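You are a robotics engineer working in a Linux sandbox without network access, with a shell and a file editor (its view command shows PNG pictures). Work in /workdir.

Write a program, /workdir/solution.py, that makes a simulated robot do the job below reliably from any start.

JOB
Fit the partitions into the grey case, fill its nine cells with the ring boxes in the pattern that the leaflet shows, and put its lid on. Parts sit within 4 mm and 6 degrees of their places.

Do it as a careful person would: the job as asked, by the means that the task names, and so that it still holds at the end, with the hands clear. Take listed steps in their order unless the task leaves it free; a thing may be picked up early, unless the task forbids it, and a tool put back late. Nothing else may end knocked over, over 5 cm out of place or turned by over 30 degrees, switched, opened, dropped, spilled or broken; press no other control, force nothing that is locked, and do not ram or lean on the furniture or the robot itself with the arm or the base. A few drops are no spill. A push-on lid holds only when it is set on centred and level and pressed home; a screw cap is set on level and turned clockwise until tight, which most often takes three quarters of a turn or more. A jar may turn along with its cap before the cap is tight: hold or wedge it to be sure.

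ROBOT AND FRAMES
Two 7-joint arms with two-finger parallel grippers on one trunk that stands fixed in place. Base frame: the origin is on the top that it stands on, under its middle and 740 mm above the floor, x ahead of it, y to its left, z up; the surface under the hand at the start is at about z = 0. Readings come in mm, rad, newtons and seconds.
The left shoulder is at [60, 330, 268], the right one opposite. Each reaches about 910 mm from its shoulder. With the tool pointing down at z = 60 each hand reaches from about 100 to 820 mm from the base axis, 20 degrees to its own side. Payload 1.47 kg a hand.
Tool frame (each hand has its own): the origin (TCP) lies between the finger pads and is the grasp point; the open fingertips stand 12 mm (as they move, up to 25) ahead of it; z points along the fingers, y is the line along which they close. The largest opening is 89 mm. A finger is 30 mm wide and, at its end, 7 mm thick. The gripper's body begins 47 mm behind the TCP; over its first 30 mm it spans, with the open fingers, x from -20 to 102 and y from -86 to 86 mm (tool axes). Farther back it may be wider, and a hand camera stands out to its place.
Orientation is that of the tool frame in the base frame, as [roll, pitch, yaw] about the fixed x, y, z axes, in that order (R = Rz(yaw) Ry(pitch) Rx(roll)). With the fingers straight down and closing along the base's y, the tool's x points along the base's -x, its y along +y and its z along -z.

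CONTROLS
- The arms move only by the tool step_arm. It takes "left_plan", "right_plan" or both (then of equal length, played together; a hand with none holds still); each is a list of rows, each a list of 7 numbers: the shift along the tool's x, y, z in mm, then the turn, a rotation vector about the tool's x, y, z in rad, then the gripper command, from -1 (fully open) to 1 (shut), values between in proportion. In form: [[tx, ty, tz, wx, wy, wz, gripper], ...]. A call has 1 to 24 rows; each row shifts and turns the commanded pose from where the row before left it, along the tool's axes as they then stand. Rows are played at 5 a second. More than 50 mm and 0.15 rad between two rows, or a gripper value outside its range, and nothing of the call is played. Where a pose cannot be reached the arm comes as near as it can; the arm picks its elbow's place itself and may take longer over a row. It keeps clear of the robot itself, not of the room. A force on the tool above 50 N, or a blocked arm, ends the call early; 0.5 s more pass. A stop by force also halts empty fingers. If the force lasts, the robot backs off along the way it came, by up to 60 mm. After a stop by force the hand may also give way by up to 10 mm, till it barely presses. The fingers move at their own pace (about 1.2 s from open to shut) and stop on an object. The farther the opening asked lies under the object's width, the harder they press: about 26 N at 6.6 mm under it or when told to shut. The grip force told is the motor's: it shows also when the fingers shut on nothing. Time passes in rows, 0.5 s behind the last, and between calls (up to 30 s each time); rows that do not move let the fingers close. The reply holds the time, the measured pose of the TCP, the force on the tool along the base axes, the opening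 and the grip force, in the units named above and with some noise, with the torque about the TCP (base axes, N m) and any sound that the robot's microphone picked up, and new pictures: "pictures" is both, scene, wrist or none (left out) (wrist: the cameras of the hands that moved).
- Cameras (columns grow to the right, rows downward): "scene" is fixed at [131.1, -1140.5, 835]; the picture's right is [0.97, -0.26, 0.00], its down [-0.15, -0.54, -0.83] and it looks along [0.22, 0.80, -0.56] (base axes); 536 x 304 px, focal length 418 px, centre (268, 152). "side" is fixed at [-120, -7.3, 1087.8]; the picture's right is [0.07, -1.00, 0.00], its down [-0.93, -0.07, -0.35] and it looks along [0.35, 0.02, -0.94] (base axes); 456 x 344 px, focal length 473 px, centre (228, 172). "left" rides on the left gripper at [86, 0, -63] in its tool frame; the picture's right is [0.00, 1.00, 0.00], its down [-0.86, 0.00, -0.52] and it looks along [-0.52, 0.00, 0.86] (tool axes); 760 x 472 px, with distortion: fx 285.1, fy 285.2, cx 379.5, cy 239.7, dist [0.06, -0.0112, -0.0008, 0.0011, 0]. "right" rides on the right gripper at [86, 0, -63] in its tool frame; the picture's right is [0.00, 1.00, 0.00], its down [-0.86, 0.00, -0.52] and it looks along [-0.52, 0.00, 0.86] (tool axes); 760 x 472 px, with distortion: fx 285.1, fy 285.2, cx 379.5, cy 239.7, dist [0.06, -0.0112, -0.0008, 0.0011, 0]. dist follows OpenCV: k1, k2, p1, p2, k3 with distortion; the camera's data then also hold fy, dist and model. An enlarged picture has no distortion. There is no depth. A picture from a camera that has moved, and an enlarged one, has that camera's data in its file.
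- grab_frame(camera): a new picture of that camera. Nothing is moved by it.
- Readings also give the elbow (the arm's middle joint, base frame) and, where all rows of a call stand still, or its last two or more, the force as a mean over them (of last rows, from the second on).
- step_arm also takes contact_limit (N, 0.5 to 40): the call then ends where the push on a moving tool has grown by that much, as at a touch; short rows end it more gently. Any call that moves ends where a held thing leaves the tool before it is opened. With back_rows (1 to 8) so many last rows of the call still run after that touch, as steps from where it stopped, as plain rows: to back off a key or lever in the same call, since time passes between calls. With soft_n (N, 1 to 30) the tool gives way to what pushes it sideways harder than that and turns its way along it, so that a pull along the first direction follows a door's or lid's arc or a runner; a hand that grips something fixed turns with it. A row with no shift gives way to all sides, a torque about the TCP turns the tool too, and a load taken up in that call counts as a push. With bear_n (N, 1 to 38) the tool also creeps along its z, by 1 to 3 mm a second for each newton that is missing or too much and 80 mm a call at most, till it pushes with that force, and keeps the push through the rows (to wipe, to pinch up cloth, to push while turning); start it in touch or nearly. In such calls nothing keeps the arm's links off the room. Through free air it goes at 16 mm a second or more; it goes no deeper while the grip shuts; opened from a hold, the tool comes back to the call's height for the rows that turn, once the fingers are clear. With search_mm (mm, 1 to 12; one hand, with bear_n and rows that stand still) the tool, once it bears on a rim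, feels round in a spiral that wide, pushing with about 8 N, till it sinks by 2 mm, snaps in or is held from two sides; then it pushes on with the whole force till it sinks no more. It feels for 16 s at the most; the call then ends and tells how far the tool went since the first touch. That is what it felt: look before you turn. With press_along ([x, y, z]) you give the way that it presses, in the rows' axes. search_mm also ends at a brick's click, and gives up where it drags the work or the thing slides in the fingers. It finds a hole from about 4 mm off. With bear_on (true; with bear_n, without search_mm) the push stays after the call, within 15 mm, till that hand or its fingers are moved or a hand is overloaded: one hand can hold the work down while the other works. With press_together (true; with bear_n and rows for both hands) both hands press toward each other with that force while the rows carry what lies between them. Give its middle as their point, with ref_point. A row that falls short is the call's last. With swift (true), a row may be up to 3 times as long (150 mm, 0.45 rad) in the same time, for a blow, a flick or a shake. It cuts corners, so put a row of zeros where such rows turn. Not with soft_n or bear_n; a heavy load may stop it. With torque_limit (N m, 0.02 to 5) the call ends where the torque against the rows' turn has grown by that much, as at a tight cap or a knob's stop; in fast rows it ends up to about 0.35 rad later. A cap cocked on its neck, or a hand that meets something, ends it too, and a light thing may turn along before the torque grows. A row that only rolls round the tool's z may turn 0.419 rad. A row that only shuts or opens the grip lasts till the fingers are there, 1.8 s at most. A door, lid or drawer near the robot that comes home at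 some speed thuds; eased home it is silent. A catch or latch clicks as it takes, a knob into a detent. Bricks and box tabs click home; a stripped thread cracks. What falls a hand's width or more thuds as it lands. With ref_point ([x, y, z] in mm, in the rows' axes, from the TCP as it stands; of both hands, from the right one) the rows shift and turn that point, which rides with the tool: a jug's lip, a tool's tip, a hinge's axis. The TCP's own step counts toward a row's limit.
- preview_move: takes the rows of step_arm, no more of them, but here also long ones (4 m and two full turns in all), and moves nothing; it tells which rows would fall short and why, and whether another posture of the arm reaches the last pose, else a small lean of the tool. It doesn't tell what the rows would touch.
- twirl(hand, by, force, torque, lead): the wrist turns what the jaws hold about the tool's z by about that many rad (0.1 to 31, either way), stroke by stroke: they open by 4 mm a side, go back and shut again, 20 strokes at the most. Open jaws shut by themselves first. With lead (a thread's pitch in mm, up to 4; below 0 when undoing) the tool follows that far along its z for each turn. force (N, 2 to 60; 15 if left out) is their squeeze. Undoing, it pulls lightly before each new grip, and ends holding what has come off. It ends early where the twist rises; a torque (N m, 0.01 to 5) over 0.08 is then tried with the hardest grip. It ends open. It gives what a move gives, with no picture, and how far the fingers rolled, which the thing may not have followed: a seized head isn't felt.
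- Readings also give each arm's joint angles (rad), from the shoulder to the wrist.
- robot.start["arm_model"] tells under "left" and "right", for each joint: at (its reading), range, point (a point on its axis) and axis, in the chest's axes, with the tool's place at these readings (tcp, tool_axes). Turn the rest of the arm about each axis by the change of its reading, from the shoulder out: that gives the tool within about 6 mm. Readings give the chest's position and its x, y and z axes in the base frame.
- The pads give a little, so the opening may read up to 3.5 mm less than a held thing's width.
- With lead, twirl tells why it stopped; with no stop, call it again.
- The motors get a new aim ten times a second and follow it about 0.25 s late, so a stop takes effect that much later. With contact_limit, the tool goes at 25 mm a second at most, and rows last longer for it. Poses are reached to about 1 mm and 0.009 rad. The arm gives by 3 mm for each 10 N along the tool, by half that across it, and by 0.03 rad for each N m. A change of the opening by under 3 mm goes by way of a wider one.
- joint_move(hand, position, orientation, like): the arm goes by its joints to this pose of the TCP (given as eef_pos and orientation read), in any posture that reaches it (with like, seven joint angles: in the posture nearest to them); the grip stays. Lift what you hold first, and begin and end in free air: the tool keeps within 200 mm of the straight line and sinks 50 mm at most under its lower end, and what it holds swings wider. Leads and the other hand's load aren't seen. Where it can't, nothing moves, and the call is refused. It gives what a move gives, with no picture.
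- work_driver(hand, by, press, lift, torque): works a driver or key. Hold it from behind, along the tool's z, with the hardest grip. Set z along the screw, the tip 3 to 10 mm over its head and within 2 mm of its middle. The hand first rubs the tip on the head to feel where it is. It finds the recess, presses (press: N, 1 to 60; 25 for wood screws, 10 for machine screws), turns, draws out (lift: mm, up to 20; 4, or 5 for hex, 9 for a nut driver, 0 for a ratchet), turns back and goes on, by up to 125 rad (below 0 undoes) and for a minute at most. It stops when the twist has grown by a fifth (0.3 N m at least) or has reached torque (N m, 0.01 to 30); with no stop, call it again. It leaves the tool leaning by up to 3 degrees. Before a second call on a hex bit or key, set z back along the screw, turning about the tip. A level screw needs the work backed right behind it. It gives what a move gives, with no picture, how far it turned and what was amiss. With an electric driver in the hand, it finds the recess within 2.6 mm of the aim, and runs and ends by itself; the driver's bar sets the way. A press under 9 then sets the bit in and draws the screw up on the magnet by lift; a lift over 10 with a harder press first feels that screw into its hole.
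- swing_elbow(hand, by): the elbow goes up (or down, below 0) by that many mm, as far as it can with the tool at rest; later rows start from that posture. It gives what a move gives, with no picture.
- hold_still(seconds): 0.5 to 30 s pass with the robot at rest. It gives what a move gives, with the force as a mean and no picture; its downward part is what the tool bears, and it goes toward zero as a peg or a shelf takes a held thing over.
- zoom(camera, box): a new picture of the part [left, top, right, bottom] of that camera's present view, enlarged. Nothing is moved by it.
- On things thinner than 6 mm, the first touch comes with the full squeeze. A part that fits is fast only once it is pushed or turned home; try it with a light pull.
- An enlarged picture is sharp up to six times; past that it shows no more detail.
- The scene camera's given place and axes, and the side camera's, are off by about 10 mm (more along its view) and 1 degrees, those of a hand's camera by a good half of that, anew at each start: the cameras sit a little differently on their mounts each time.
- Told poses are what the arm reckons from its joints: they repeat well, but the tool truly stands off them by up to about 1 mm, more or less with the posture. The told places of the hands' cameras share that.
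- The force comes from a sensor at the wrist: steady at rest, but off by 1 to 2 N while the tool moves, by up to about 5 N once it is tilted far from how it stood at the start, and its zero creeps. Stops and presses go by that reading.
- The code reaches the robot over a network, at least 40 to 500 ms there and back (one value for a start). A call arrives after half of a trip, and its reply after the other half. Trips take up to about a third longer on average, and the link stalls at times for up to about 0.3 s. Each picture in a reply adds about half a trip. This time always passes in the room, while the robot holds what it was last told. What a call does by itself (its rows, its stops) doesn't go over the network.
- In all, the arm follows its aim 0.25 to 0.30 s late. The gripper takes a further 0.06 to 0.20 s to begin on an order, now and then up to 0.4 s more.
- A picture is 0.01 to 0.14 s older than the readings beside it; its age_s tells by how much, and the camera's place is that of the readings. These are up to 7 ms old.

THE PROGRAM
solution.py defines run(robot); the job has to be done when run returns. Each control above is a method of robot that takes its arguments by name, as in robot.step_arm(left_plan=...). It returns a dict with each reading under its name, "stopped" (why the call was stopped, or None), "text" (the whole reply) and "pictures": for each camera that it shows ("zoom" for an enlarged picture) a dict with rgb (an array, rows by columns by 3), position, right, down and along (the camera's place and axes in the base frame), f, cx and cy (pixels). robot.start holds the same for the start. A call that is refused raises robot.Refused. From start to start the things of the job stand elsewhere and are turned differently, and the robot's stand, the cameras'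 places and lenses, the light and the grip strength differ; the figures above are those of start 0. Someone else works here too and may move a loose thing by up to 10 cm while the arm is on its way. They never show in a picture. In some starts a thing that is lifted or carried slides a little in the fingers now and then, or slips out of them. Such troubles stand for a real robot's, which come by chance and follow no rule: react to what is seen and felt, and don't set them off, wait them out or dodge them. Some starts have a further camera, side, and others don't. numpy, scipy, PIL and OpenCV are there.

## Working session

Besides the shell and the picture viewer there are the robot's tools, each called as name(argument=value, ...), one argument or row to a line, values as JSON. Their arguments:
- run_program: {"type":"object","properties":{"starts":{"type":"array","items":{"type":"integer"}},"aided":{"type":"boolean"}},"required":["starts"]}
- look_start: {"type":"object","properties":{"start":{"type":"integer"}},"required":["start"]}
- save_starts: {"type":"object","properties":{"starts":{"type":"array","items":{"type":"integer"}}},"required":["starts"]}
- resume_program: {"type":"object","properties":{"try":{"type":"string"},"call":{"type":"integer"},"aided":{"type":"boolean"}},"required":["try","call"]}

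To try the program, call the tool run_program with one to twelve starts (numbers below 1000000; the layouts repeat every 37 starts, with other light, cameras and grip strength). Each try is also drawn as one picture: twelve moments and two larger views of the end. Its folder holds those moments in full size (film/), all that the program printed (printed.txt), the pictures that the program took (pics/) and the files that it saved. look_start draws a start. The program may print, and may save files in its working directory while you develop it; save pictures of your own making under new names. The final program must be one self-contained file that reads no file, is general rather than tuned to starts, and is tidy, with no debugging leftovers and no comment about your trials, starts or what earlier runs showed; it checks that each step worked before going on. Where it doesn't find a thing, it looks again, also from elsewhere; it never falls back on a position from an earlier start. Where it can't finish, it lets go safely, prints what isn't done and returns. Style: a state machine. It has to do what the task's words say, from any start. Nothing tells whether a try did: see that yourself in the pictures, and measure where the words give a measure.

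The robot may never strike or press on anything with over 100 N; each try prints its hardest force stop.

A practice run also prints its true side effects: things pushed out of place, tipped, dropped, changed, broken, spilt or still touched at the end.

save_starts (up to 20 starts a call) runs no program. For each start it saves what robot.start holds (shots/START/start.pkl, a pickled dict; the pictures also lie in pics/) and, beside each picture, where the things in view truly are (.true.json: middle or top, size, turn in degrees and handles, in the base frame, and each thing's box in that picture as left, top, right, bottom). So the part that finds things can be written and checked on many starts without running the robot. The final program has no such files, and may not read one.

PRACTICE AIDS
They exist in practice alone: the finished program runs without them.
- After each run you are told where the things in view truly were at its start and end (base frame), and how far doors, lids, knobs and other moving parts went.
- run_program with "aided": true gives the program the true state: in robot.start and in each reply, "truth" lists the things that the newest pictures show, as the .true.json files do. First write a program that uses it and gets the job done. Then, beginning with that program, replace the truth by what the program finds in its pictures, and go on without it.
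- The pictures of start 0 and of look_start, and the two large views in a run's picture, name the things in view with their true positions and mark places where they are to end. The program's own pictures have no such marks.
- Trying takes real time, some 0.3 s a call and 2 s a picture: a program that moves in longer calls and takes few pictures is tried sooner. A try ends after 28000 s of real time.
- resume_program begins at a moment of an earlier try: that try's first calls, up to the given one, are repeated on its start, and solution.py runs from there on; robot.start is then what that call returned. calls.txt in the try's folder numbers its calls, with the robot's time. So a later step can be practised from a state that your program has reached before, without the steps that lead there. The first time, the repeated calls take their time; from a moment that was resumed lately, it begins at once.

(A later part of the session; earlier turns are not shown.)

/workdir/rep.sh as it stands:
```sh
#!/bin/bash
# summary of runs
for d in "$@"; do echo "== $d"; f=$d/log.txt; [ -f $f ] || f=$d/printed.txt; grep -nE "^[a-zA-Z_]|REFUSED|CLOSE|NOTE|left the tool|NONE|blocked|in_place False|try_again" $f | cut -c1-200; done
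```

run_program(
  starts=[197,188,189,190,193,194,195,196,198,199,202,203],
  aided=true,
)

```text
start 197: the program ran to its end; ended at 576 s after 316 calls; force stops 0; side effects: none; picture: runs/025_start197/film.png
truly, at the start (base frame, mm): long partition middle [229.0, -365.0, 17.0], turned -90.0 degrees; short partition middle [297.0, -365.0, 17.0], turned -90.0 degrees; long partition middle [263.0, -365.0, 17.0], turned -90.0 degrees; short partition middle [330.0, -357.0, 17.0], turned -90.0 degrees; red ring box middle [224.0, 170.0, 20.0], turned 179.0 degrees; green ring box middle [440.0, 251.0, 20.0], turned -159.0 degrees; blue ring box middle [265.0, 52.0, 20.0], turned -164.0 degrees; cream ring box middle [356.0, 181.0, 20.0], turned -145.0 degrees; yellow ring box middle [345.0, 95.0, 20.0], turned 8.0 degrees; cream ring box middle [121.0, 243.0, 20.0], turned -179.0 degrees; blue ring box middle [122.0, -44.0, 20.0], turned -61.0 degrees; green ring box middle [206.0, -146.0, 20.0], turned -134.0 degrees; red ring box middle [399.0, 326.0, 20.0], turned 81.0 degrees; window lid middle [530.0, -424.0, 24.0], turned -63.0 degrees; case leaflet middle [588.0, -36.0, 133.0], turned -84.0 degrees; trade case middle [365.0, -110.0, 13.0], turned -90.0 degrees
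truly, at the end (base frame, mm): long partition middle [338.0, -111.0, 14.0], turned -90.0 degrees; short partition middle [366.0, -145.0, 14.0], turned 0.0 degrees; long partition middle [394.0, -111.0, 14.0], turned -90.0 degrees; short partition middle [366.0, -77.0, 14.0], turned 0.0 degrees; red ring box middle [423.0, -178.0, 23.0], turned 90.0 degrees; green ring box middle [423.0, -110.0, 23.0], turned 90.0 degrees; blue ring box middle [423.0, -42.0, 23.0], turned 90.0 degrees; cream ring box middle [368.0, -43.0, 23.0], turned -90.0 degrees; yellow ring box middle [367.0, -111.0, 23.0], turned -90.0 degrees; cream ring box middle [366.0, -180.0, 23.0], turned -90.0 degrees; blue ring box middle [308.0, -181.0, 23.0], turned -90.0 degrees; green ring box middle [309.0, -112.0, 23.0], turned -90.0 degrees; red ring box middle [308.0, -43.0, 23.0], turned 90.0 degrees; window lid middle [365.0, -110.0, 41.0], turned -90.0 degrees
The case is packed and its lid is on.
END t 576 calls 316 pics 78 cpu 66 box offs [1.4 1.4 1.4 2.  1.  1.  2.2 1.4 2.8]

start 188: the program ran to its end; ended at 563 s after 307 calls; force stops 0; side effects: none; picture: runs/025_start188/film.png
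truly, at the start (base frame, mm): long partition middle [179.0, -265.0, 17.0], turned -90.0 degrees; short partition middle [247.0, -265.0, 17.0], turned -90.0 degrees; long partition middle [213.0, -265.0, 17.0], turned -90.0 degrees; short partition middle [281.0, -265.0, 17.0], turned -90.0 degrees; red ring box middle [123.0, 202.0, 20.0], turned -53.0 degrees; green ring box middle [306.0, 423.0, 20.0], turned -57.0 degrees; blue ring box middle [79.0, -116.0, 20.0], turned -24.0 degrees; cream ring box middle [224.0, 207.0, 20.0], turned 80.0 degrees; yellow ring box middle [153.0, -32.0, 20.0], turned -112.0 degrees; cream ring box middle [145.0, 52.0, 20.0], turned -146.0 degrees; blue ring box middle [265.0, 285.0, 20.0], turned 15.0 degrees; green ring box middle [342.0, 220.0, 20.0], turned 81.0 degrees; red ring box middle [364.0, 315.0, 20.0], turned 70.0 degrees; window lid middle [534.0, -289.0, 24.0], turned -73.0 degrees; case leaflet middle [538.0, 96.0, 133.0], turned -90.0 degrees; trade case middle [315.0, -10.0, 13.0], turned -90.0 degrees
truly, at the end (base frame, mm): long partition middle [287.0, -10.0, 14.0], turned -90.0 degrees; short partition middle [314.0, -45.0, 14.0], turned 0.0 degrees; long partition middle [343.0, -10.0, 14.0], turned -90.0 degrees; short partition middle [315.0, 24.0, 14.0], turned 0.0 degrees; red ring box middle [260.0, 58.0, 23.0], turned -90.0 degrees; green ring box middle [260.0, -10.0, 23.0], turned -90.0 degrees; blue ring box middle [371.0, 59.0, 23.0], turned 90.0 degrees; cream ring box middle [316.0, 58.0, 23.0], turned 90.0 degrees; yellow ring box middle [317.0, -8.0, 23.0], turned -90.0 degrees; cream ring box middle [316.0, -77.0, 23.0], turned 90.0 degrees; blue ring box middle [257.0, -77.0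, 23.0], turned 90.0 degrees; green ring box middle [372.0, -12.0, 23.0], turned 90.0 degrees; red ring box middle [372.0, -79.0, 23.0], turned 90.0 degrees; window lid middle [316.0, -9.0, 41.0], turned -90.0 degrees
reach: the cream ring box is no longer between the fingers
approach: the cream ring box is not where it was
The case is packed and its lid is on.
END t 563 calls 307 pics 80 cpu 62 box offs [1.7 2.3 1.8 0.9 3.1 2.3 1.8 1.8 1.3]

start 189: the program ran to its end; ended at 464 s after 258 calls; force stops 0; side effects: none; picture: runs/025_start189/film.png
truly, at the start (base frame, mm): long partition middle [229.0, -315.0, 17.0], turned -90.0 degrees; short partition middle [297.0, -315.0, 17.0], turned -90.0 degrees; long partition middle [263.0, -315.0, 17.0], turned -90.0 degrees; short partition middle [331.0, -315.0, 17.0], turned -90.0 degrees; red ring box middle [591.0, 320.0, 20.0], turned -23.0 degrees; green ring box middle [377.0, 229.0, 20.0], turned -56.0 degrees; blue ring box middle [171.0, 319.0, 20.0], turned 69.0 degrees; cream ring box middle [468.0, 209.0, 20.0], turned -144.0 degrees; yellow ring box middle [477.0, 122.0, 20.0], turned -94.0 degrees; cream ring box middle [171.0, 73.0, 20.0], turned -121.0 degrees; blue ring box middle [189.0, -62.0, 20.0], turned -28.0 degrees; green ring box middle [361.0, 129.0, 20.0], turned 31.0 degrees; red ring box middle [231.0, 168.0, 20.0], turned 94.0 degrees; window lid middle [521.0, -383.0, 24.0], turned -175.0 degrees; case leaflet middle [625.0, 7.0, 133.0], turned -90.0 degrees; trade case middle [365.0, -60.0, 13.0], turned -90.0 degrees
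truly, at the end (base frame, mm): long partition middle [337.0, -59.0, 14.0], turned -90.0 degrees; short partition middle [365.0, -25.0, 14.0], turned 0.0 degrees; long partition middle [393.0, -60.0, 14.0], turned -90.0 degrees; short partition middle [365.0, -93.0, 14.0], turned 0.0 degrees; red ring box middle [422.0, -127.0, 23.0], turned -90.0 degrees; green ring box middle [422.0, -61.0, 23.0], turned -90.0 degrees; blue ring box middle [310.0, -129.0, 23.0], turned 90.0 degrees; cream ring box middle [366.0, 9.0, 23.0], turned -90.0 degrees; yellow ring box middle [366.0, -59.0, 23.0], turned -90.0 degrees; cream ring box middle [366.0, -127.0, 23.0], turned -90.0 degrees; blue ring box middle [422.0, 8.0, 23.0], turned -90.0 degrees; green ring box middle [309.0, -58.0, 23.0], turned 90.0 degrees; red ring box middle [309.0, 7.0, 23.0], turned 90.0 degrees; window lid middle [366.0, -59.0, 41.0], turned -90.0 degrees
verify: the blue ring box does not sit right
reach: the fingers did not get down to the blue ring box
The case is packed and its lid is on.
END t 464 calls 258 pics 66 cpu 55 box offs [1.1 1.8 1.1 0.5 1.1 1.1 1.5 1.5 1.8]

start 190: the program ran to its end; ended at 600 s after 351 calls; force stops 0; side effects: none; picture: runs/025_start190/film.png
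truly, at the start (base frame, mm): long partition middle [229.0, -365.0, 17.0], turned -90.0 degrees; short partition middle [297.0, -365.0, 17.0], turned -90.0 degrees; long partition middle [263.0, -365.0, 17.0], turned -90.0 degrees; short partition middle [331.0, -365.0, 17.0], turned -90.0 degrees; red ring box middle [201.0, 241.0, 20.0], turned -93.0 degrees; green ring box middle [234.0, 115.0, 20.0], turned -9.0 degrees; blue ring box middle [459.0, 225.0, 20.0], turned 173.0 degrees; cream ring box middle [340.0, 268.0, 20.0], turned -160.0 degrees; yellow ring box middle [341.0, 169.0, 20.0], turned -159.0 degrees; cream ring box middle [431.0, 54.0, 20.0], turned 102.0 degrees; blue ring box middle [120.0, -54.0, 20.0], turned -171.0 degrees; green ring box middle [193.0, -3.0, 20.0], turned 80.0 degrees; red ring box middle [326.0, 88.0, 20.0], turned -152.0 degrees; window lid middle [482.0, -386.0, 24.0], turned -179.0 degrees; case leaflet middle [627.0, 39.0, 133.0], turned -91.0 degrees; trade case middle [365.0, -110.0, 13.0], turned -90.0 degrees
truly, at the end (base frame, mm): long partition middle [337.0, -109.0, 14.0], turned -90.0 degrees; short partition middle [364.0, -143.0, 14.0], turned 0.0 degrees; long partition middle [392.0, -109.0, 14.0], turned -90.0 degrees; short partition middle [365.0, -75.0, 14.0], turned 0.0 degrees; red ring box middle [421.0, -176.0, 23.0], turned -90.0 degrees; green ring box middle [309.0, -109.0, 23.0], turned -90.0 degrees; blue ring box middle [422.0, -40.0, 23.0], turned 90.0 degrees; cream ring box middle [363.0, -178.0, 23.0], turned 90.0 degrees; yellow ring box middle [367.0, -108.0, 23.0], turned 90.0 degrees; cream ring box middle [365.0, -40.0, 23.0], turned 90.0 degrees; blue ring box middle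 [309.0, -177.0, 23.0], turned 90.0 degrees; green ring box middle [419.0, -108.0, 23.0], turned 90.0 degrees; red ring box middle [309.0, -42.0, 23.0], turned -90.0 degrees; window lid middle [364.0, -109.0, 41.0], turned -90.0 degrees
verify: the short partition does not sit right
carry: the right arm was stopped on its way
verify: the green ring box does not sit right
The case is packed and its lid is on.
END t 600 calls 351 pics 87 cpu 68 box offs [1.8 1.8 0.5 1.1 2.7 1.8 1.1 0.5 0.5]

start 193: the program ran to its end; ended at 504 s after 279 calls; force stops 0; side effects: none; picture: runs/025_start193/film.png
truly, at the start (base frame, mm): long partition middle [229.0, -215.0, 17.0], turned -90.0 degrees; short partition middle [297.0, -215.0, 17.0], turned -90.0 degrees; long partition middle [263.0, -215.0, 17.0], turned -90.0 degrees; short partition middle [331.0, -215.0, 17.0], turned -90.0 degrees; red ring box middle [363.0, 327.0, 20.0], turned 172.0 degrees; green ring box middle [529.0, 437.0, 20.0], turned 35.0 degrees; blue ring box middle [237.0, 100.0, 20.0], turned -75.0 degrees; cream ring box middle [218.0, 411.0, 20.0], turned -48.0 degrees; yellow ring box middle [310.0, 490.0, 20.0], turned 15.0 degrees; cream ring box middle [290.0, 245.0, 20.0], turned 174.0 degrees; blue ring box middle [404.0, 416.0, 20.0], turned 116.0 degrees; green ring box middle [151.0, 51.0, 20.0], turned 84.0 degrees; red ring box middle [377.0, 247.0, 20.0], turned 47.0 degrees; window lid middle [509.0, -260.0, 24.0], turned 159.0 degrees; trade case middle [365.0, 40.0, 13.0], turned -90.0 degrees; case leaflet middle [620.0, 132.0, 133.0], turned -89.0 degrees
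truly, at the end (base frame, mm): long partition middle [337.0, 41.0, 14.0], turned -90.0 degrees; short partition middle [365.0, 75.0, 14.0], turned 0.0 degrees; long partition middle [393.0, 41.0, 14.0], turned -90.0 degrees; short partition middle [365.0, 7.0, 14.0], turned 0.0 degrees; red ring box middle [310.0, 109.0, 23.0], turned 90.0 degrees; green ring box middle [422.0, 40.0, 23.0], turned -90.0 degrees; blue ring box middle [310.0, -27.0, 23.0], turned -90.0 degrees; cream ring box middle [366.0, -26.0, 23.0], turned -90.0 degrees; yellow ring box middle [364.0, 41.0, 23.0], turned -90.0 degrees; cream ring box middle [366.0, 110.0, 23.0], turned 90.0 degrees; blue ring box middle [422.0, 109.0, 23.0], turned 90.0 degrees; green ring box middle [310.0, 41.0, 23.0], turned 90.0 degrees; red ring box middle [422.0, -27.0, 23.0], turned 90.0 degrees; window lid middle [364.0, 40.0, 41.0], turned -90.0 degrees
reach: the yellow ring box is no longer between the fingers
approach: the yellow ring box is not where it was
The case is packed and its lid is on.
END t 504 calls 279 pics 73 cpu 59 box offs [0.8 2.1 1.8 1.2 1.2 1.2 0.8 0.8 0.8]

start 194: the program ran to its end; ended at 487 s after 278 calls; force stops 0; side effects: none; picture: runs/025_start194/film.png
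truly, at the start (base frame, mm): long partition middle [229.0, -315.0, 17.0], turned -90.0 degrees; short partition middle [297.0, -315.0, 17.0], turned -90.0 degrees; long partition middle [263.0, -315.0, 17.0], turned -90.0 degrees; short partition middle [331.0, -315.0, 17.0], turned -90.0 degrees; red ring box middle [317.0, 150.0, 20.0], turned 67.0 degrees; green ring box middle [425.0, 275.0, 20.0], turned 120.0 degrees; blue ring box middle [450.0, 149.0, 20.0], turned 165.0 degrees; cream ring box middle [190.0, 259.0, 20.0], turned -35.0 degrees; yellow ring box middle [558.0, 335.0, 20.0], turned -13.0 degrees; cream ring box middle [172.0, 113.0, 20.0], turned 108.0 degrees; blue ring box middle [281.0, 230.0, 20.0], turned -99.0 degrees; green ring box middle [194.0, -53.0, 20.0], turned 35.0 degrees; red ring box middle [306.0, 399.0, 20.0], turned 101.0 degrees; window lid middle [550.0, -338.0, 24.0], turned 78.0 degrees; case leaflet middle [618.0, 35.0, 133.0], turned -91.0 degrees; trade case middle [365.0, -60.0, 13.0], turned -90.0 degrees
truly, at the end (base frame, mm): long partition middle [336.0, -60.0, 14.0], turned -90.0 degrees; short partition middle [364.0, -26.0, 14.0], turned 0.0 degrees; long partition middle [392.0, -60.0, 14.0], turned -90.0 degrees; short partition middle [364.0, -94.0, 14.0], turned 0.0 degrees; red ring box middle [420.0, -128.0, 23.0], turned 90.0 degrees; green ring box middle [420.0, -60.0, 23.0], turned 90.0 degrees; blue ring box middle [422.0, 8.0, 23.0], turned 90.0 degrees; cream ring box middle [366.0, -128.0, 23.0], turned -90.0 degrees; yellow ring box middle [364.0, -61.0, 23.0], turned -90.0 degrees; cream ring box middle [365.0, 8.0, 23.0], turned 90.0 degrees; blue ring box middle [307.0, -129.0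, 23.0], turned -90.0 degrees; green ring box middle [308.0, -60.0, 23.0], turned 90.0 degrees; red ring box middle [309.0, 8.0, 23.0], turned 90.0 degrees; window lid middle [364.0, -59.0, 41.0], turned 90.0 degrees
The case is packed and its lid is on.
END t 486 calls 278 pics 70 cpu 58 box offs [2.1 0.8 0.2 1.  0.8 2.1 1.2 0.8 2. ]

start 195: the program ran to its end; ended at 464 s after 262 calls; force stops 0; side effects: none; picture: runs/025_start195/film.png
truly, at the start (base frame, mm): long partition middle [229.0, -315.0, 17.0], turned -90.0 degrees; short partition middle [297.0, -315.0, 17.0], turned -90.0 degrees; long partition middle [263.0, -315.0, 17.0], turned -90.0 degrees; short partition middle [331.0, -315.0, 17.0], turned -90.0 degrees; red ring box middle [309.0, 202.0, 20.0], turned 37.0 degrees; green ring box middle [105.0, 163.0, 20.0], turned -55.0 degrees; blue ring box middle [211.0, -66.0, 20.0], turned -112.0 degrees; cream ring box middle [390.0, 229.0, 20.0], turned -174.0 degrees; yellow ring box middle [395.0, 98.0, 20.0], turned -63.0 degrees; cream ring box middle [305.0, 325.0, 20.0], turned -79.0 degrees; blue ring box middle [125.0, -41.0, 20.0], turned 162.0 degrees; green ring box middle [477.0, 291.0, 20.0], turned 74.0 degrees; red ring box middle [240.0, 114.0, 20.0], turned -80.0 degrees; window lid middle [570.0, -373.0, 24.0], turned -49.0 degrees; case leaflet middle [593.0, 10.0, 133.0], turned -87.0 degrees; keeper disc middle [445.0, -565.0, 8.0], turned -90.0 degrees
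truly, at the end (base frame, mm): long partition middle [336.0, -60.0, 14.0], turned -90.0 degrees; short partition middle [365.0, -27.0, 14.0], turned 0.0 degrees; long partition middle [392.0, -60.0, 14.0], turned -90.0 degrees; short partition middle [364.0, -94.0, 14.0], turned 0.0 degrees; red ring box middle [308.0, 9.0, 23.0], turned -90.0 degrees; green ring box middle [308.0, -62.0, 23.0], turned -90.0 degrees; blue ring box middle [420.0, 6.0, 23.0], turned -90.0 degrees; cream ring box middle [364.0, 8.0, 23.0], turned 90.0 degrees; yellow ring box middle [364.0, -60.0, 23.0], turned -90.0 degrees; cream ring box middle [364.0, -127.0, 23.0], turned -90.0 degrees; blue ring box middle [308.0, -130.0, 23.0], turned 90.0 degrees; green ring box middle [421.0, -62.0, 23.0], turned 90.0 degrees; red ring box middle [421.0, -129.0, 23.0], turned -90.0 degrees; window lid middle [364.0, -61.0, 41.0], turned 90.0 degrees
The case is packed and its lid is on.
END t 464 calls 262 pics 67 cpu 56 box offs [1.8 1.9 1.1 0.4 0.4 0.4 0.4 1.8 2.2]

start 196: the program ran to its end; ended at 592 s after 299 calls; force stops 0; side effects: none; picture: runs/025_start196/film.png
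truly, at the start (base frame, mm): long partition middle [229.0, -315.0, 17.0], turned -90.0 degrees; short partition middle [297.0, -315.0, 17.0], turned -90.0 degrees; long partition middle [263.0, -315.0, 17.0], turned -90.0 degrees; short partition middle [331.0, -315.0, 17.0], turned -90.0 degrees; red ring box middle [150.0, 155.0, 20.0], turned -176.0 degrees; green ring box middle [195.0, 64.0, 20.0], turned -72.0 degrees; blue ring box middle [457.0, 319.0, 20.0], turned 113.0 degrees; cream ring box middle [305.0, 339.0, 20.0], turned 132.0 degrees; yellow ring box middle [294.0, 181.0, 20.0], turned 58.0 degrees; cream ring box middle [425.0, 175.0, 20.0], turned 78.0 degrees; blue ring box middle [203.0, 315.0, 20.0], turned 16.0 degrees; green ring box middle [153.0, -27.0, 20.0], turned -55.0 degrees; red ring box middle [273.0, 98.0, 20.0], turned 145.0 degrees; window lid middle [510.0, -353.0, 24.0], turned -149.0 degrees; case leaflet middle [625.0, 16.0, 133.0], turned -88.0 degrees; trade case middle [365.0, -60.0, 13.0], turned -90.0 degrees
truly, at the end (base frame, mm): long partition middle [338.0, -60.0, 14.0], turned -90.0 degrees; short partition middle [366.0, -26.0, 14.0], turned 0.0 degrees; long partition middle [394.0, -60.0, 14.0], turned -90.0 degrees; short partition middle [366.0, -94.0, 14.0], turned 0.0 degrees; red ring box middle [309.0, 10.0, 23.0], turned 90.0 degrees; green ring box middle [310.0, -60.0, 23.0], turned -90.0 degrees; blue ring box middle [423.0, 6.0, 23.0], turned 90.0 degrees; cream ring box middle [366.0, -127.0, 23.0], turned 90.0 degrees; yellow ring box middle [366.0, -59.0, 23.0], turned 90.0 degrees; cream ring box middle [366.0, 8.0, 23.0], turned 90.0 degrees; blue ring box middle [310.0, -128.0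, 23.0], turned -90.0 degrees; green ring box middle [422.0, -61.0, 23.0], turned -90.0 degrees; red ring box middle [422.0, -130.0, 23.0], turned 90.0 degrees; window lid middle [366.0, -59.0, 41.0], turned -90.0 degrees
The case is packed and its lid is on.
END t 592 calls 299 pics 77 cpu 61 box offs [2.2 1.  2.  0.  1.  1.  2.2 0.  0. ]

start 198: the program ran to its end; ended at 292 s after 125 calls; force stops 0; side effects: none; picture: runs/025_start198/film.png
truly, at the start (base frame, mm): long partition middle [229.0, -115.0, 17.0], turned -90.0 degrees; short partition middle [297.0, -115.0, 17.0], turned -90.0 degrees; long partition middle [263.0, -115.0, 17.0], turned -90.0 degrees; short partition middle [331.0, -115.0, 17.0], turned -90.0 degrees; red ring box middle [282.0, 347.0, 20.0], turned 89.0 degrees; green ring box middle [389.0, 368.0, 20.0], turned 24.0 degrees; blue ring box middle [146.0, 501.0, 20.0], turned 27.0 degrees; cream ring box middle [201.0, 190.0, 20.0], turned 113.0 degrees; yellow ring box middle [423.0, 452.0, 20.0], turned -70.0 degrees; cream ring box middle [561.0, 532.0, 20.0], turned 63.0 degrees; blue ring box middle [473.0, 315.0, 20.0], turned 92.0 degrees; green ring box middle [359.0, 289.0, 20.0], turned -143.0 degrees; red ring box middle [268.0, 500.0, 20.0], turned 163.0 degrees; window lid middle [505.0, -156.0, 24.0], turned -157.0 degrees; trade case middle [365.0, 140.0, 13.0], turned -90.0 degrees; case leaflet middle [624.0, 220.0, 133.0], turned -90.0 degrees
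truly, at the end (base frame, mm): long partition middle [338.0, 139.0, 14.0], turned -90.0 degrees; short partition middle [366.0, 173.0, 14.0], turned 180.0 degrees; long partition middle [394.0, 139.0, 14.0], turned -90.0 degrees; short partition middle [357.0, -97.0, 2.0], turned -90.0 degrees; red ring box middle [282.0, 347.0, 20.0], turned 89.0 degrees; green ring box middle [389.0, 368.0, 20.0], turned 24.0 degrees; blue ring box middle [146.0, 501.0, 20.0], turned 27.0 degrees; cream ring box middle [201.0, 190.0, 20.0], turned 113.0 degrees; yellow ring box middle [423.0, 452.0, 20.0], turned -70.0 degrees; cream ring box middle [561.0, 532.0, 20.0], turned 63.0 degrees; blue ring box middle [473.0, 315.0, 20.0], turned 92.0 degrees; green ring box middle [359.0, 289.0, 20.0], turned -143.0 degrees; red ring box middle [268.0, 500.0, 20.0], turned 163.0 degrees; window lid middle [505.0, -156.0, 24.0], turned -157.0 degrees
carry: the left arm was stopped on its way
search: no way was found for the left arm
Not done: short partition at (0, -34) in the case; blue ring box at (56, 68) in the case; green ring box at (56, 0) in the case; red ring box at (56, 
END t 292 calls 125 pics 34 cpu 65

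start 199: the program ran to its end; ended at 516 s after 297 calls; force stops 0; side effects: none; picture: runs/025_start199/film.png
truly, at the start (base frame, mm): long partition middle [179.0, -265.0, 17.0], turned -90.0 degrees; short partition middle [247.0, -265.0, 17.0], turned -90.0 degrees; long partition middle [213.0, -265.0, 17.0], turned -90.0 degrees; short partition middle [281.0, -265.0, 17.0], turned -90.0 degrees; red ring box middle [341.0, 311.0, 20.0], turned -89.0 degrees; green ring box middle [389.0, 243.0, 20.0], turned -7.0 degrees; blue ring box middle [155.0, -4.0, 20.0], turned 56.0 degrees; cream ring box middle [127.0, 83.0, 20.0], turned 20.0 degrees; yellow ring box middle [255.0, 258.0, 20.0], turned 157.0 degrees; cream ring box middle [421.0, 466.0, 20.0], turned -66.0 degrees; blue ring box middle [170.0, 254.0, 20.0], turned 47.0 degrees; green ring box middle [400.0, 157.0, 20.0], turned -133.0 degrees; red ring box middle [234.0, 408.0, 20.0], turned -85.0 degrees; window lid middle [468.0, -318.0, 24.0], turned -95.0 degrees; trade case middle [315.0, -10.0, 13.0], turned -90.0 degrees; case leaflet middle [567.0, 74.0, 133.0], turned -87.0 degrees
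truly, at the end (base frame, mm): long partition middle [286.0, -11.0, 14.0], turned -90.0 degrees; short partition middle [314.0, -45.0, 14.0], turned 0.0 degrees; long partition middle [342.0, -11.0, 14.0], turned -90.0 degrees; short partition middle [314.0, 23.0, 14.0], turned 0.0 degrees; red ring box middle [371.0, -80.0, 23.0], turned -90.0 degrees; green ring box middle [370.0, -12.0, 23.0], turned -91.0 degrees; blue ring box middle [371.0, 55.0, 23.0], turned 90.0 degrees; cream ring box middle [315.0, 56.0, 23.0], turned 90.0 degrees; yellow ring box middle [314.0, -11.0, 23.0], turned 90.0 degrees; cream ring box middle [314.0, -78.0, 23.0], turned -90.0 degrees; blue ring box middle [260.0, -80.0, 23.0], turned 90.0 degrees; green ring box middle [260.0, -9.0, 23.0], turned -90.0 degrees; red ring box middle [259.0, 57.0, 23.0], turned -90.0 degrees; window lid middle [314.0, -11.0, 41.0], turned -90.0 degrees
verify: the green ring box does not sit right
The case is packed and its lid is on.
END t 516 calls 297 pics 77 cpu 62 box offs [2.2 1.  1.4 1.4 0.  1.  1.4 2.8 2.2]

start 202: the program ran to its end; ended at 530 s after 268 calls; force stops 0; side effects: none; picture: runs/025_start202/film.png
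truly, at the start (base frame, mm): long partition middle [229.0, -215.0, 17.0], turned -90.0 degrees; short partition middle [297.0, -215.0, 17.0], turned -90.0 degrees; long partition middle [263.0, -215.0, 17.0], turned -90.0 degrees; short partition middle [331.0, -215.0, 17.0], turned -90.0 degrees; red ring box middle [127.0, 85.0, 20.0], turned -31.0 degrees; green ring box middle [451.0, 385.0, 20.0], turned -47.0 degrees; blue ring box middle [486.0, 91.0, 20.0], turned 94.0 degrees; cream ring box middle [273.0, 268.0, 20.0], turned -149.0 degrees; yellow ring box middle [488.0, 510.0, 20.0], turned -33.0 degrees; cream ring box middle [358.0, 310.0, 20.0], turned -56.0 degrees; blue ring box middle [290.0, 404.0, 20.0], turned -74.0 degrees; green ring box middle [462.0, 221.0, 20.0], turned -161.0 degrees; red ring box middle [152.0, 227.0, 20.0], turned 84.0 degrees; window lid middle [515.0, -254.0, 24.0], turned 74.0 degrees; trade case middle [365.0, 40.0, 13.0], turned -90.0 degrees; case leaflet middle [626.0, 152.0, 133.0], turned -92.0 degrees
truly, at the end (base frame, mm): long partition middle [392.0, 40.0, 14.0], turned -90.0 degrees; short partition middle [364.0, 73.0, 14.0], turned 0.0 degrees; long partition middle [336.0, 39.0, 14.0], turned -90.0 degrees; short partition middle [364.0, 5.0, 14.0], turned 0.0 degrees; red ring box middle [421.0, -30.0, 23.0], turned -90.0 degrees; green ring box middle [308.0, 38.0, 23.0], turned -90.0 degrees; blue ring box middle [422.0, 108.0, 23.0], turned 90.0 degrees; cream ring box middle [366.0, 107.0, 23.0], turned -90.0 degrees; yellow ring box middle [363.0, 41.0, 23.0], turned -90.0 degrees; cream ring box middle [365.0, -28.0, 23.0], turned -90.0 degrees; blue ring box middle [307.0, -29.0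, 23.0], turned -90.0 degrees; green ring box middle [420.0, 38.0, 23.0], turned -90.0 degrees; red ring box middle [308.0, 109.0, 23.0], turned 90.0 degrees; window lid middle [365.0, 40.0, 41.0], turned 90.0 degrees
reach: the red ring box is no longer between the fingers
approach: the red ring box is not where it was
The case is packed and its lid is on.
END t 530 calls 268 pics 70 cpu 58 box offs [2.2 1.  1.4 2.  2.2 1.4 2.  1.  1. ]

start 203: the program ran to its end; ended at 477 s after 261 calls; force stops 0; side effects: none; picture: runs/025_start203/film.png
truly, at the start (base frame, mm): long partition middle [229.0, -315.0, 17.0], turned -90.0 degrees; short partition middle [297.0, -315.0, 17.0], turned -90.0 degrees; long partition middle [263.0, -315.0, 17.0], turned -90.0 degrees; short partition middle [331.0, -315.0, 17.0], turned -90.0 degrees; red ring box middle [271.0, 192.0, 20.0], turned 115.0 degrees; green ring box middle [509.0, 272.0, 20.0], turned -42.0 degrees; blue ring box middle [214.0, -47.0, 20.0], turned 40.0 degrees; cream ring box middle [241.0, 346.0, 20.0], turned -3.0 degrees; yellow ring box middle [354.0, 267.0, 20.0], turned -12.0 degrees; cream ring box middle [345.0, 333.0, 20.0], turned -167.0 degrees; blue ring box middle [394.0, 121.0, 20.0], turned -39.0 degrees; green ring box middle [241.0, 111.0, 20.0], turned 76.0 degrees; red ring box middle [78.0, 118.0, 20.0], turned -134.0 degrees; window lid middle [486.0, -365.0, 24.0], turned 20.0 degrees; case leaflet middle [592.0, -5.0, 133.0], turned -95.0 degrees; trade case middle [365.0, -60.0, 13.0], turned -90.0 degrees
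truly, at the end (base frame, mm): long partition middle [336.0, -60.0, 14.0], turned -90.0 degrees; short partition middle [364.0, -26.0, 14.0], turned 0.0 degrees; long partition middle [392.0, -60.0, 14.0], turned -90.0 degrees; short partition middle [364.0, -94.0, 14.0], turned 0.0 degrees; red ring box middle [309.0, 7.0, 23.0], turned 90.0 degrees; green ring box middle [423.0, -59.0, 23.0], turned -90.0 degrees; blue ring box middle [310.0, -127.0, 23.0], turned 90.0 degrees; cream ring box middle [365.0, 7.0, 23.0], turned -90.0 degrees; yellow ring box middle [367.0, -61.0, 23.0], turned -90.0 degrees; cream ring box middle [366.0, -130.0, 23.0], turned 90.0 degrees; blue ring box middle [421.0, 7.0, 23.0], turned -90.0 degrees; green ring box middle [309.0, -60.0, 23.0], turned 90.0 degrees; red ring box middle [423.0, -129.0, 23.0], turned 90.0 degrees; window lid middle [364.0, -60.0, 41.0], turned 90.0 degrees
reach: the red ring box is no longer between the fingers
approach: the red ring box is not where it was
The case is packed and its lid is on.
END t 477 calls 261 pics 68 cpu 57 box offs [1.4 2.2 2.2 1.  3.2 2.8 1.4 1.  2.2]
```

```bash
cd /workdir; ./rep.sh runs/025_* | grep -v "CLOSE" | cut -c1-190; cat tmp/fake_tr.txt | cut -c1-400
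```

```text
== runs/025_start188
241:reach: the cream ring box is no longer between the fingers
247:    measure cream ring box: None NONE
249:approach: the cream ring box is not where it was
406:    in_place False: [-1.9 -4.   0. ] yaw -0.2 tilt 0.0
408:    in_place False: [ 3.9 -1.2  0. ] yaw -0.0 tilt 0.0
420:    in_place False: [-1.9 -4.   0. ] yaw -0.2 tilt 0.0
443:    in_place False: [ 4.5 -1.   0. ] yaw -0.0 tilt 0.0
470:    measure blue ring box: None NONE
478:    in_place False: [ 2.  -1.9  0. ] yaw -0.1 tilt 0.0
540:The case is packed and its lid is on.
541:END t 563 calls 307 pics 80 cpu 62 box offs [1.7 2.3 1.8 0.9 3.1 2.3 1.8 1.8 1.3]
== runs/025_start189
357:    in_place False: [-0.4  4.2  0. ] yaw -0.2 tilt 0.0
358:verify: the blue ring box does not sit right
361:    in_place False: [-0.4  4.2  0. ] yaw -0.2 tilt 0.0
369:reach: the fingers did not get down to the blue ring box
419:The case is packed and its lid is on.
420:END t 464 calls 258 pics 66 cpu 55 box offs [1.1 1.8 1.1 0.5 1.1 1.1 1.5 1.5 1.8]
== runs/025_start190
132:[144s #63] try_again
163:[175s #83] try_again
171:[180s #87] try_again
188:    in_place False: [ 0.2  0.5 12.9] yaw -0.0 tilt 6.1
189:verify: the short partition does not sit right
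192:    in_place False: [ 0.2  0.5 12.9] yaw -0.0 tilt 6.1
246:    #139 stopped joint_move: stopped (right hand): the held thing left the tool; the commanded pose is now the measured one pos [ 421.  -108.9  105.1] F [0.6 0.  0.1] w 0.0
247:carry: the right arm was stopped on its way
418:    in_place False: [ 2.7 -1.8  0. ] yaw -0.0 tilt 0.0
419:verify: the green ring box does not sit right
422:    in_place False: [ 2.7 -1.8  0. ] yaw -0.0 tilt 0.0
479:    in_place False: [ 3.8 -0.8  0. ] yaw -0.3 tilt 0.0
483:    in_place False: [ 1.4 -4.4  0. ] yaw -0.1 tilt 0.0
485:    in_place False: [4.7 1.3 0. ] yaw -0.1 tilt 0.0
491:    in_place False: [ 3.8 -0.8  0. ] yaw -0.3 tilt 0.0
514:    in_place False: [ 1.4 -4.4  0. ] yaw -0.1 tilt 0.0
537:    in_place False: [5.  1.3 0. ] yaw -0.2 tilt 0.0
605:The case is packed and its lid is on.
606:END t 600 calls 351 pics 87 cpu 68 box offs [1.8 1.8 0.5 1.1 2.7 1.8 1.1 0.5 0.5]
== runs/025_start193
267:reach: the yellow ring box is no longer between the fingers
273:    measure yellow ring box: None NONE
275:approach: the yellow ring box is not where it was
406:    in_place False: [ 3.5 -0.3  0. ] yaw -0.2 tilt 0.0
416:    in_place False: [ 3.5 -0.3  0. ] yaw -0.2 tilt 0.0
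484:The case is packed and its lid is on.
485:END t 504 calls 279 pics 73 cpu 59 box offs [0.8 2.1 1.8 1.2 1.2 1.2 0.8 0.8 0.8]
== runs/025_start194
374:    in_place False: [ 0.9 -4.1  0. ] yaw -0.1 tilt 0.0
384:    in_place False: [ 0.9 -4.1  0. ] yaw -0.1 tilt 0.0
452:The case is packed and its lid is on.
453:END t 486 calls 278 pics 70 cpu 58 box offs [2.1 0.8 0.2 1.  0.8 2.1 1.2 0.8 2. ]
== runs/025_start195
131:[143s #62] try_again
426:The case is packed and its lid is on.
427:END t 464 calls 262 pics 67 cpu 56 box offs [1.8 1.9 1.1 0.4 0.4 0.4 0.4 1.8 2.2]
== runs/025_start196
369:    in_place False: [-1.7 -3.5  0. ] yaw -0.2 tilt 0.0
371:    in_place False: [-2.  -1.9  0. ] yaw -0.5 tilt 0.0
381:    in_place False: [ 3.3 -0.   0. ] yaw -0.1 tilt 0.0
387:    in_place False: [-1.7 -3.5  0. ] yaw -0.2 tilt 0.0
412:    in_place False: [4.2 0.5 0. ] yaw 0.0 tilt 0.0
442:    in_place False: [-2.4 -1.8  0. ] yaw -0.5 tilt 0.0
458:    in_place False: [-2.4 -1.8  0. ] yaw -0.5 tilt 0.0
526:The case is packed and its lid is on.
527:END t 592 calls 299 pics 77 cpu 61 box offs [2.2 1.  2.  0.  1.  1.  2.2 0.  0. ]
== runs/025_start197
80:[93s #30] try_again
119:[133s #56] try_again
127:[138s #60] try_again
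186:[212s #101] try_again
323:    #196 NOTE preview right hand would fall short: row 1 (row 1: the arm would meet the robot's body; short by 18.0 mm and 0.07 rad; no clear posture reaches the last pose from here)
422:    in_place False: [ 1.  -2.6  0. ] yaw -0.8 tilt 0.0
424:    in_place False: [-2.3 -1.6  0. ] yaw -0.6 tilt 0.0
440:    in_place False: [ 1.  -2.6  0. ] yaw -0.8 tilt 0.0
463:    in_place False: [-2.7 -1.6  0. ] yaw -0.5 tilt 0.0
531:The case is packed and its lid is on.
532:END t 576 calls 316 pics 78 cpu 66 box offs [1.4 1.4 1.4 2.  1.  1.  2.2 1.4 2.8]
== runs/025_start198
149:    #77 stopped joint_move: stopped (left hand): the held thing left the tool; the commanded pose is now the measured one pos [371.2  76.4  92. ] F [ 1.   2.4 -1.1] w 0.0
150:carry: the left arm was stopped on its way
186:    #95 REFUSED joint_move left [ 13.2  14.5 240.6] it found no way there; nothing moved
187:    #98 REFUSED joint_move left [ 13.2  14.5 240.6] it found no way there; nothing moved
188:    #100 REFUSED joint_move left [ 13.2  14.5 240.6] it found no way there; nothing moved
189:    #101 REFUSED joint_move left [ 13.2  14.5 240.6] it found no way there; nothing moved
190:search: no way was found for the left arm
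229:Not done: short partition at (0, -34) in the case; blue ring box at (56, 68) in the case; green ring box at (56, 0) in the case; red ring box at (56, -68) in the case; cream ring box at 
230:END t 292 calls 125 pics 34 cpu 65 
== runs/025_start199
349:    in_place False: [-2.7  0.9  0. ] yaw -0.0 tilt 0.0
350:verify: the green ring box does not sit right
387:    in_place False: [-2.8  0.4  0. ] yaw 0.6 tilt 0.0
397:    in_place False: [-3.  1.  0.] yaw -0.1 tilt 0.0
401:    in_place False: [-2.8  0.4  0. ] yaw 0.6 tilt 0.0
445:    in_place False: [-2.8  0.9  0. ] yaw 0.1 tilt 0.0
449:    in_place False: [-2.8  0.9  0. ] yaw 0.1 tilt 0.0
517:The case is packed and its lid is on.
518:END t 516 calls 297 pics 77 cpu 62 box offs [2.2 1.  1.4 1.4 0.  1.  1.4 2.8 2.2]
== runs/025_start202
210:reach: the red ring box is no longer between the fingers
216:    measure red ring box: None NONE
218:approach: the red ring box is not where it was
437:The case is packed and its lid is on.
438:END t 530 calls 268 pics 70 cpu 58 box offs [2.2 1.  1.4 2.  2.2 1.4 2.  1.  1. ]
== runs/025_start203
210:reach: the red ring box is no longer between the fingers
216:    measure red ring box: None NONE
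218:approach: the red ring box is not where it was
428:The case is packed and its lid is on.
429:END t 477 calls 261 pics 68 cpu 57 box offs [1.4 2.2 2.2 1.  3.2 2.8 1.4 1.  2.2]
0 seated 14 t 339 pics 69 real 65 ['slip short partition', 'slip blue ring box'] ['grasp: the short partition is not between the fingers', 'grasp: the blue ring box is not between the fingers', 'The case is packed and its lid is on.']
3 seated 14 t 361 pics 69 real 213 ['slip short partition', 'slip blue ring box'] ['grasp: the short partition is not between the fingers', 'grasp: the blue ring box is not between the fingers', 'The case is packed and its lid is on.']
5 seated 14 t 346 pics 69 real 114 ['slip short partition', 'slip blue ring box'] ['grasp: the short partition is not between the fingers', 'grasp: the blue ring box is not between the fingers', 'The case is packed and its lid is on.']
8 seated 14 t 339 pics 70 real 73 ['slip short partition', 'slip red ring box'] ['grasp: the short partition is not between the fingers', 'grasp: the red ring box is not between the fingers', 'The case is packed and its lid is on.']
12 seated 14 t 425 pics 87 real 76 ['slip short partition', 'dropped red ring box', 'moved cream ring box to [416.  182.9]', 'moved blue ring box to [91.7  7.8]', 'slip blue ring box', 'moved lid to [ 573.7 -465.8]', 'slip lid'] ['grasp: the short partition is not between the fingers', 'carry: the right arm was stopped on its way', 'reach: the cream ring box is no longer between the fingers', 'app
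16 seated 14 t 406 pics 73 real 79 ['slip short partition', 'moved blue ring box to [270.2 393.6]', 'slip lid'] ['grasp: the short partition is not between the fingers', 'reach: the fingers did not get down to the blue ring box', 'approach: the blue ring box is not where it was', 'grasp: the lid is not between the fingers', 'The case is packed and its lid is on.']
20 seated 14 t 345 pics 68 real 67 ['slip long partition', 'slip blue ring box'] ['grasp: the long partition is not between the fingers', 'grasp: the blue ring box is not between the fingers', 'The case is packed and its lid is on.']
24 seated 14 t 350 pics 69 real 65 ['slip short partition', 'slip blue ring box'] ['grasp: the short partition is not between the fingers', 'grasp: the blue ring box is not between the fingers', 'The case is packed and its lid is on.']
30 seated 14 t 358 pics 69 real 69 ['slip short partition', 'slip blue ring box'] ['grasp: the short partition is not between the fingers', 'grasp: the blue ring box is not between the fingers', 'The case is packed and its lid is on.']
33 seated 14 t 370 pics 69 real 68 ['slip short partition', 'slip blue ring box'] ['grasp: the short partition is not between the fingers', 'grasp: the blue ring box is not between the fingers', 'The case is packed and its lid is on.']
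```

```bash
cd /workdir && grep -n "carry: the" -B14 -A12 runs/025_start198/log.txt | cut -c1-330;  grep -n "carry: the" -B12 -A16 runs/025_start190/log.txt | cut -c1-330
```

```text
136-    in_place True: [-0.6 -1.   1.5] yaw 0.1 tilt 0.3
137-[172s #68] choose
138-    -> short partition at (0, -34) in the case: left cost 1.4 from [ 332.8 -115.5   17. ] yaw -89.7 tilt 0.0 grasp [ 0.   0.  21.7] w 3 open 14.0 tilt 0
139-[172s #68] approach
140-    pic 20 call 72 tool [ 332.4 -117.   113.9]
141-    measure short partition: [ 331.5 -116.3   17. ] yaw -89.9 tilt 0.0 err [ 0.5 -1.3  0. ] yaw 0.1
142-    saw 0, known 13
143-[178s #72] reach
144-    pic 21 call 74 tool [ 331.1 -117.2   39.2]
145-    measure short partition: [ 331.3 -116.2   17. ] yaw -89.8 tilt 0.0 err [ 0.3 -1.2  0. ] yaw 0.2
146-[182s #74] grasp
147-[188s #76] carry
148-    #77 CLOSE joint_move left wall 255 leaflet 223 deviation 31 q [ 0.82  0.   -0.14  2.48 -0.02  0.66  0.47]
149-    #77 stopped joint_move: stopped (left hand): the held thing left the tool; the commanded pose is now the measured one pos [371.2  76.4  92. ] F [ 1.   2.4 -1.1] w 0.0
150:carry: the left arm was stopped on its way
151-[190s #77] recover
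152-[193s #79] search
153-    pic 22 call 81 tool [356.4  76.  241.2]
154-    saw 4, known 12
155-      blue ring box [473.4 315.1  20. ] err [0.4 0.1 0. ] yaw 0.2
156-      green ring box [359.1 288.4  20. ] err [ 0.1 -0.6  0. ] yaw 0.7
157-      green ring box [388.8 367.5  20. ] err [-0.2 -0.5  0. ] yaw 0.1
158-      lid [ 508.1 -157.7   14. ] err [ 3.1 -1.7  0. ] yaw 0.0
159-[197s #81] choose
160-[197s #81] search
161-    pic 23 call 83 tool [ 267.9 -113.8  240.5]
162-    saw 1, known 12
235-    in_place True: [0.8 1.4 0. ] yaw 0.1 tilt 0.0
236-[245s #130] choose
237-    -> green ring box at (56, 0) in the case: right cost 1.1 from [233.8 115.4  20. ] yaw 171.2 tilt 0.0 grasp [ 0.   0.  29.5] w 40.0 open 56.0 tilt 0
238-[245s #130] approach
239-    pic 34 call 134 tool [232.4 116.4 124.3]
240-    measure green ring box: [233.2 114.8  20. ] yaw 171.2 tilt 0.0 err [-0.8 -0.2  0. ] yaw 0.2
241-    saw 4, known 14
242-[250s #134] reach
243-    pic 35 call 136 tool [231.7 115.3  49.4]
244-[254s #136] grasp
245-[260s #138] carry
246-    #139 stopped joint_move: stopped (right hand): the held thing left the tool; the commanded pose is now the measured one pos [ 421.  -108.9  105.1] F [0.6 0.  0.1] w 0.0
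247:carry: the right arm was stopped on its way
248-[262s #139] recover
249-[262s #139] search
250-    pic 36 call 141 tool [ 420.3 -116.4  240.6]
251-    saw 6, known 14
252-      blue ring box [418.6 -39.9  23. ] err [-0.4  1.1  0. ] yaw 0.5
253-      blue ring box [121.  -54.8  20. ] err [ 1.  -0.8  0. ] yaw 0.5
254-      green ring box [193.7  -3.3  20. ] err [ 0.7 -0.3  0. ] yaw 0.2
255-      green ring box [268.2 100.5  20. ] err [ 0.2 -0.5  0. ] yaw -0.1
256-      red ring box [327.2  88.1  20. ] err [-0.8  0.1  0. ] yaw -0.0
257-      red ring box [200.7 241.   20. ] err [-0.3  0.   0. ] yaw -0.2
258-[263s #141] choose
259-    -> green ring box at (56, 0) in the case: right cost 1.4 from [193.3  -2.3  20. ] yaw 80.0 tilt 0.0 grasp [ 0.   0.  29.5] w 40.0 open 56.0 tilt 0
260-[263s #141] approach
261-    pic 37 call 145 tool [192.1  -2.4 124.4]
262-    measure green ring box: [193.4  -2.   20. ] yaw 79.8 tilt 0.0 err [0.4 1.  0. ] yaw -0.2
263-    saw 1, known 14
```

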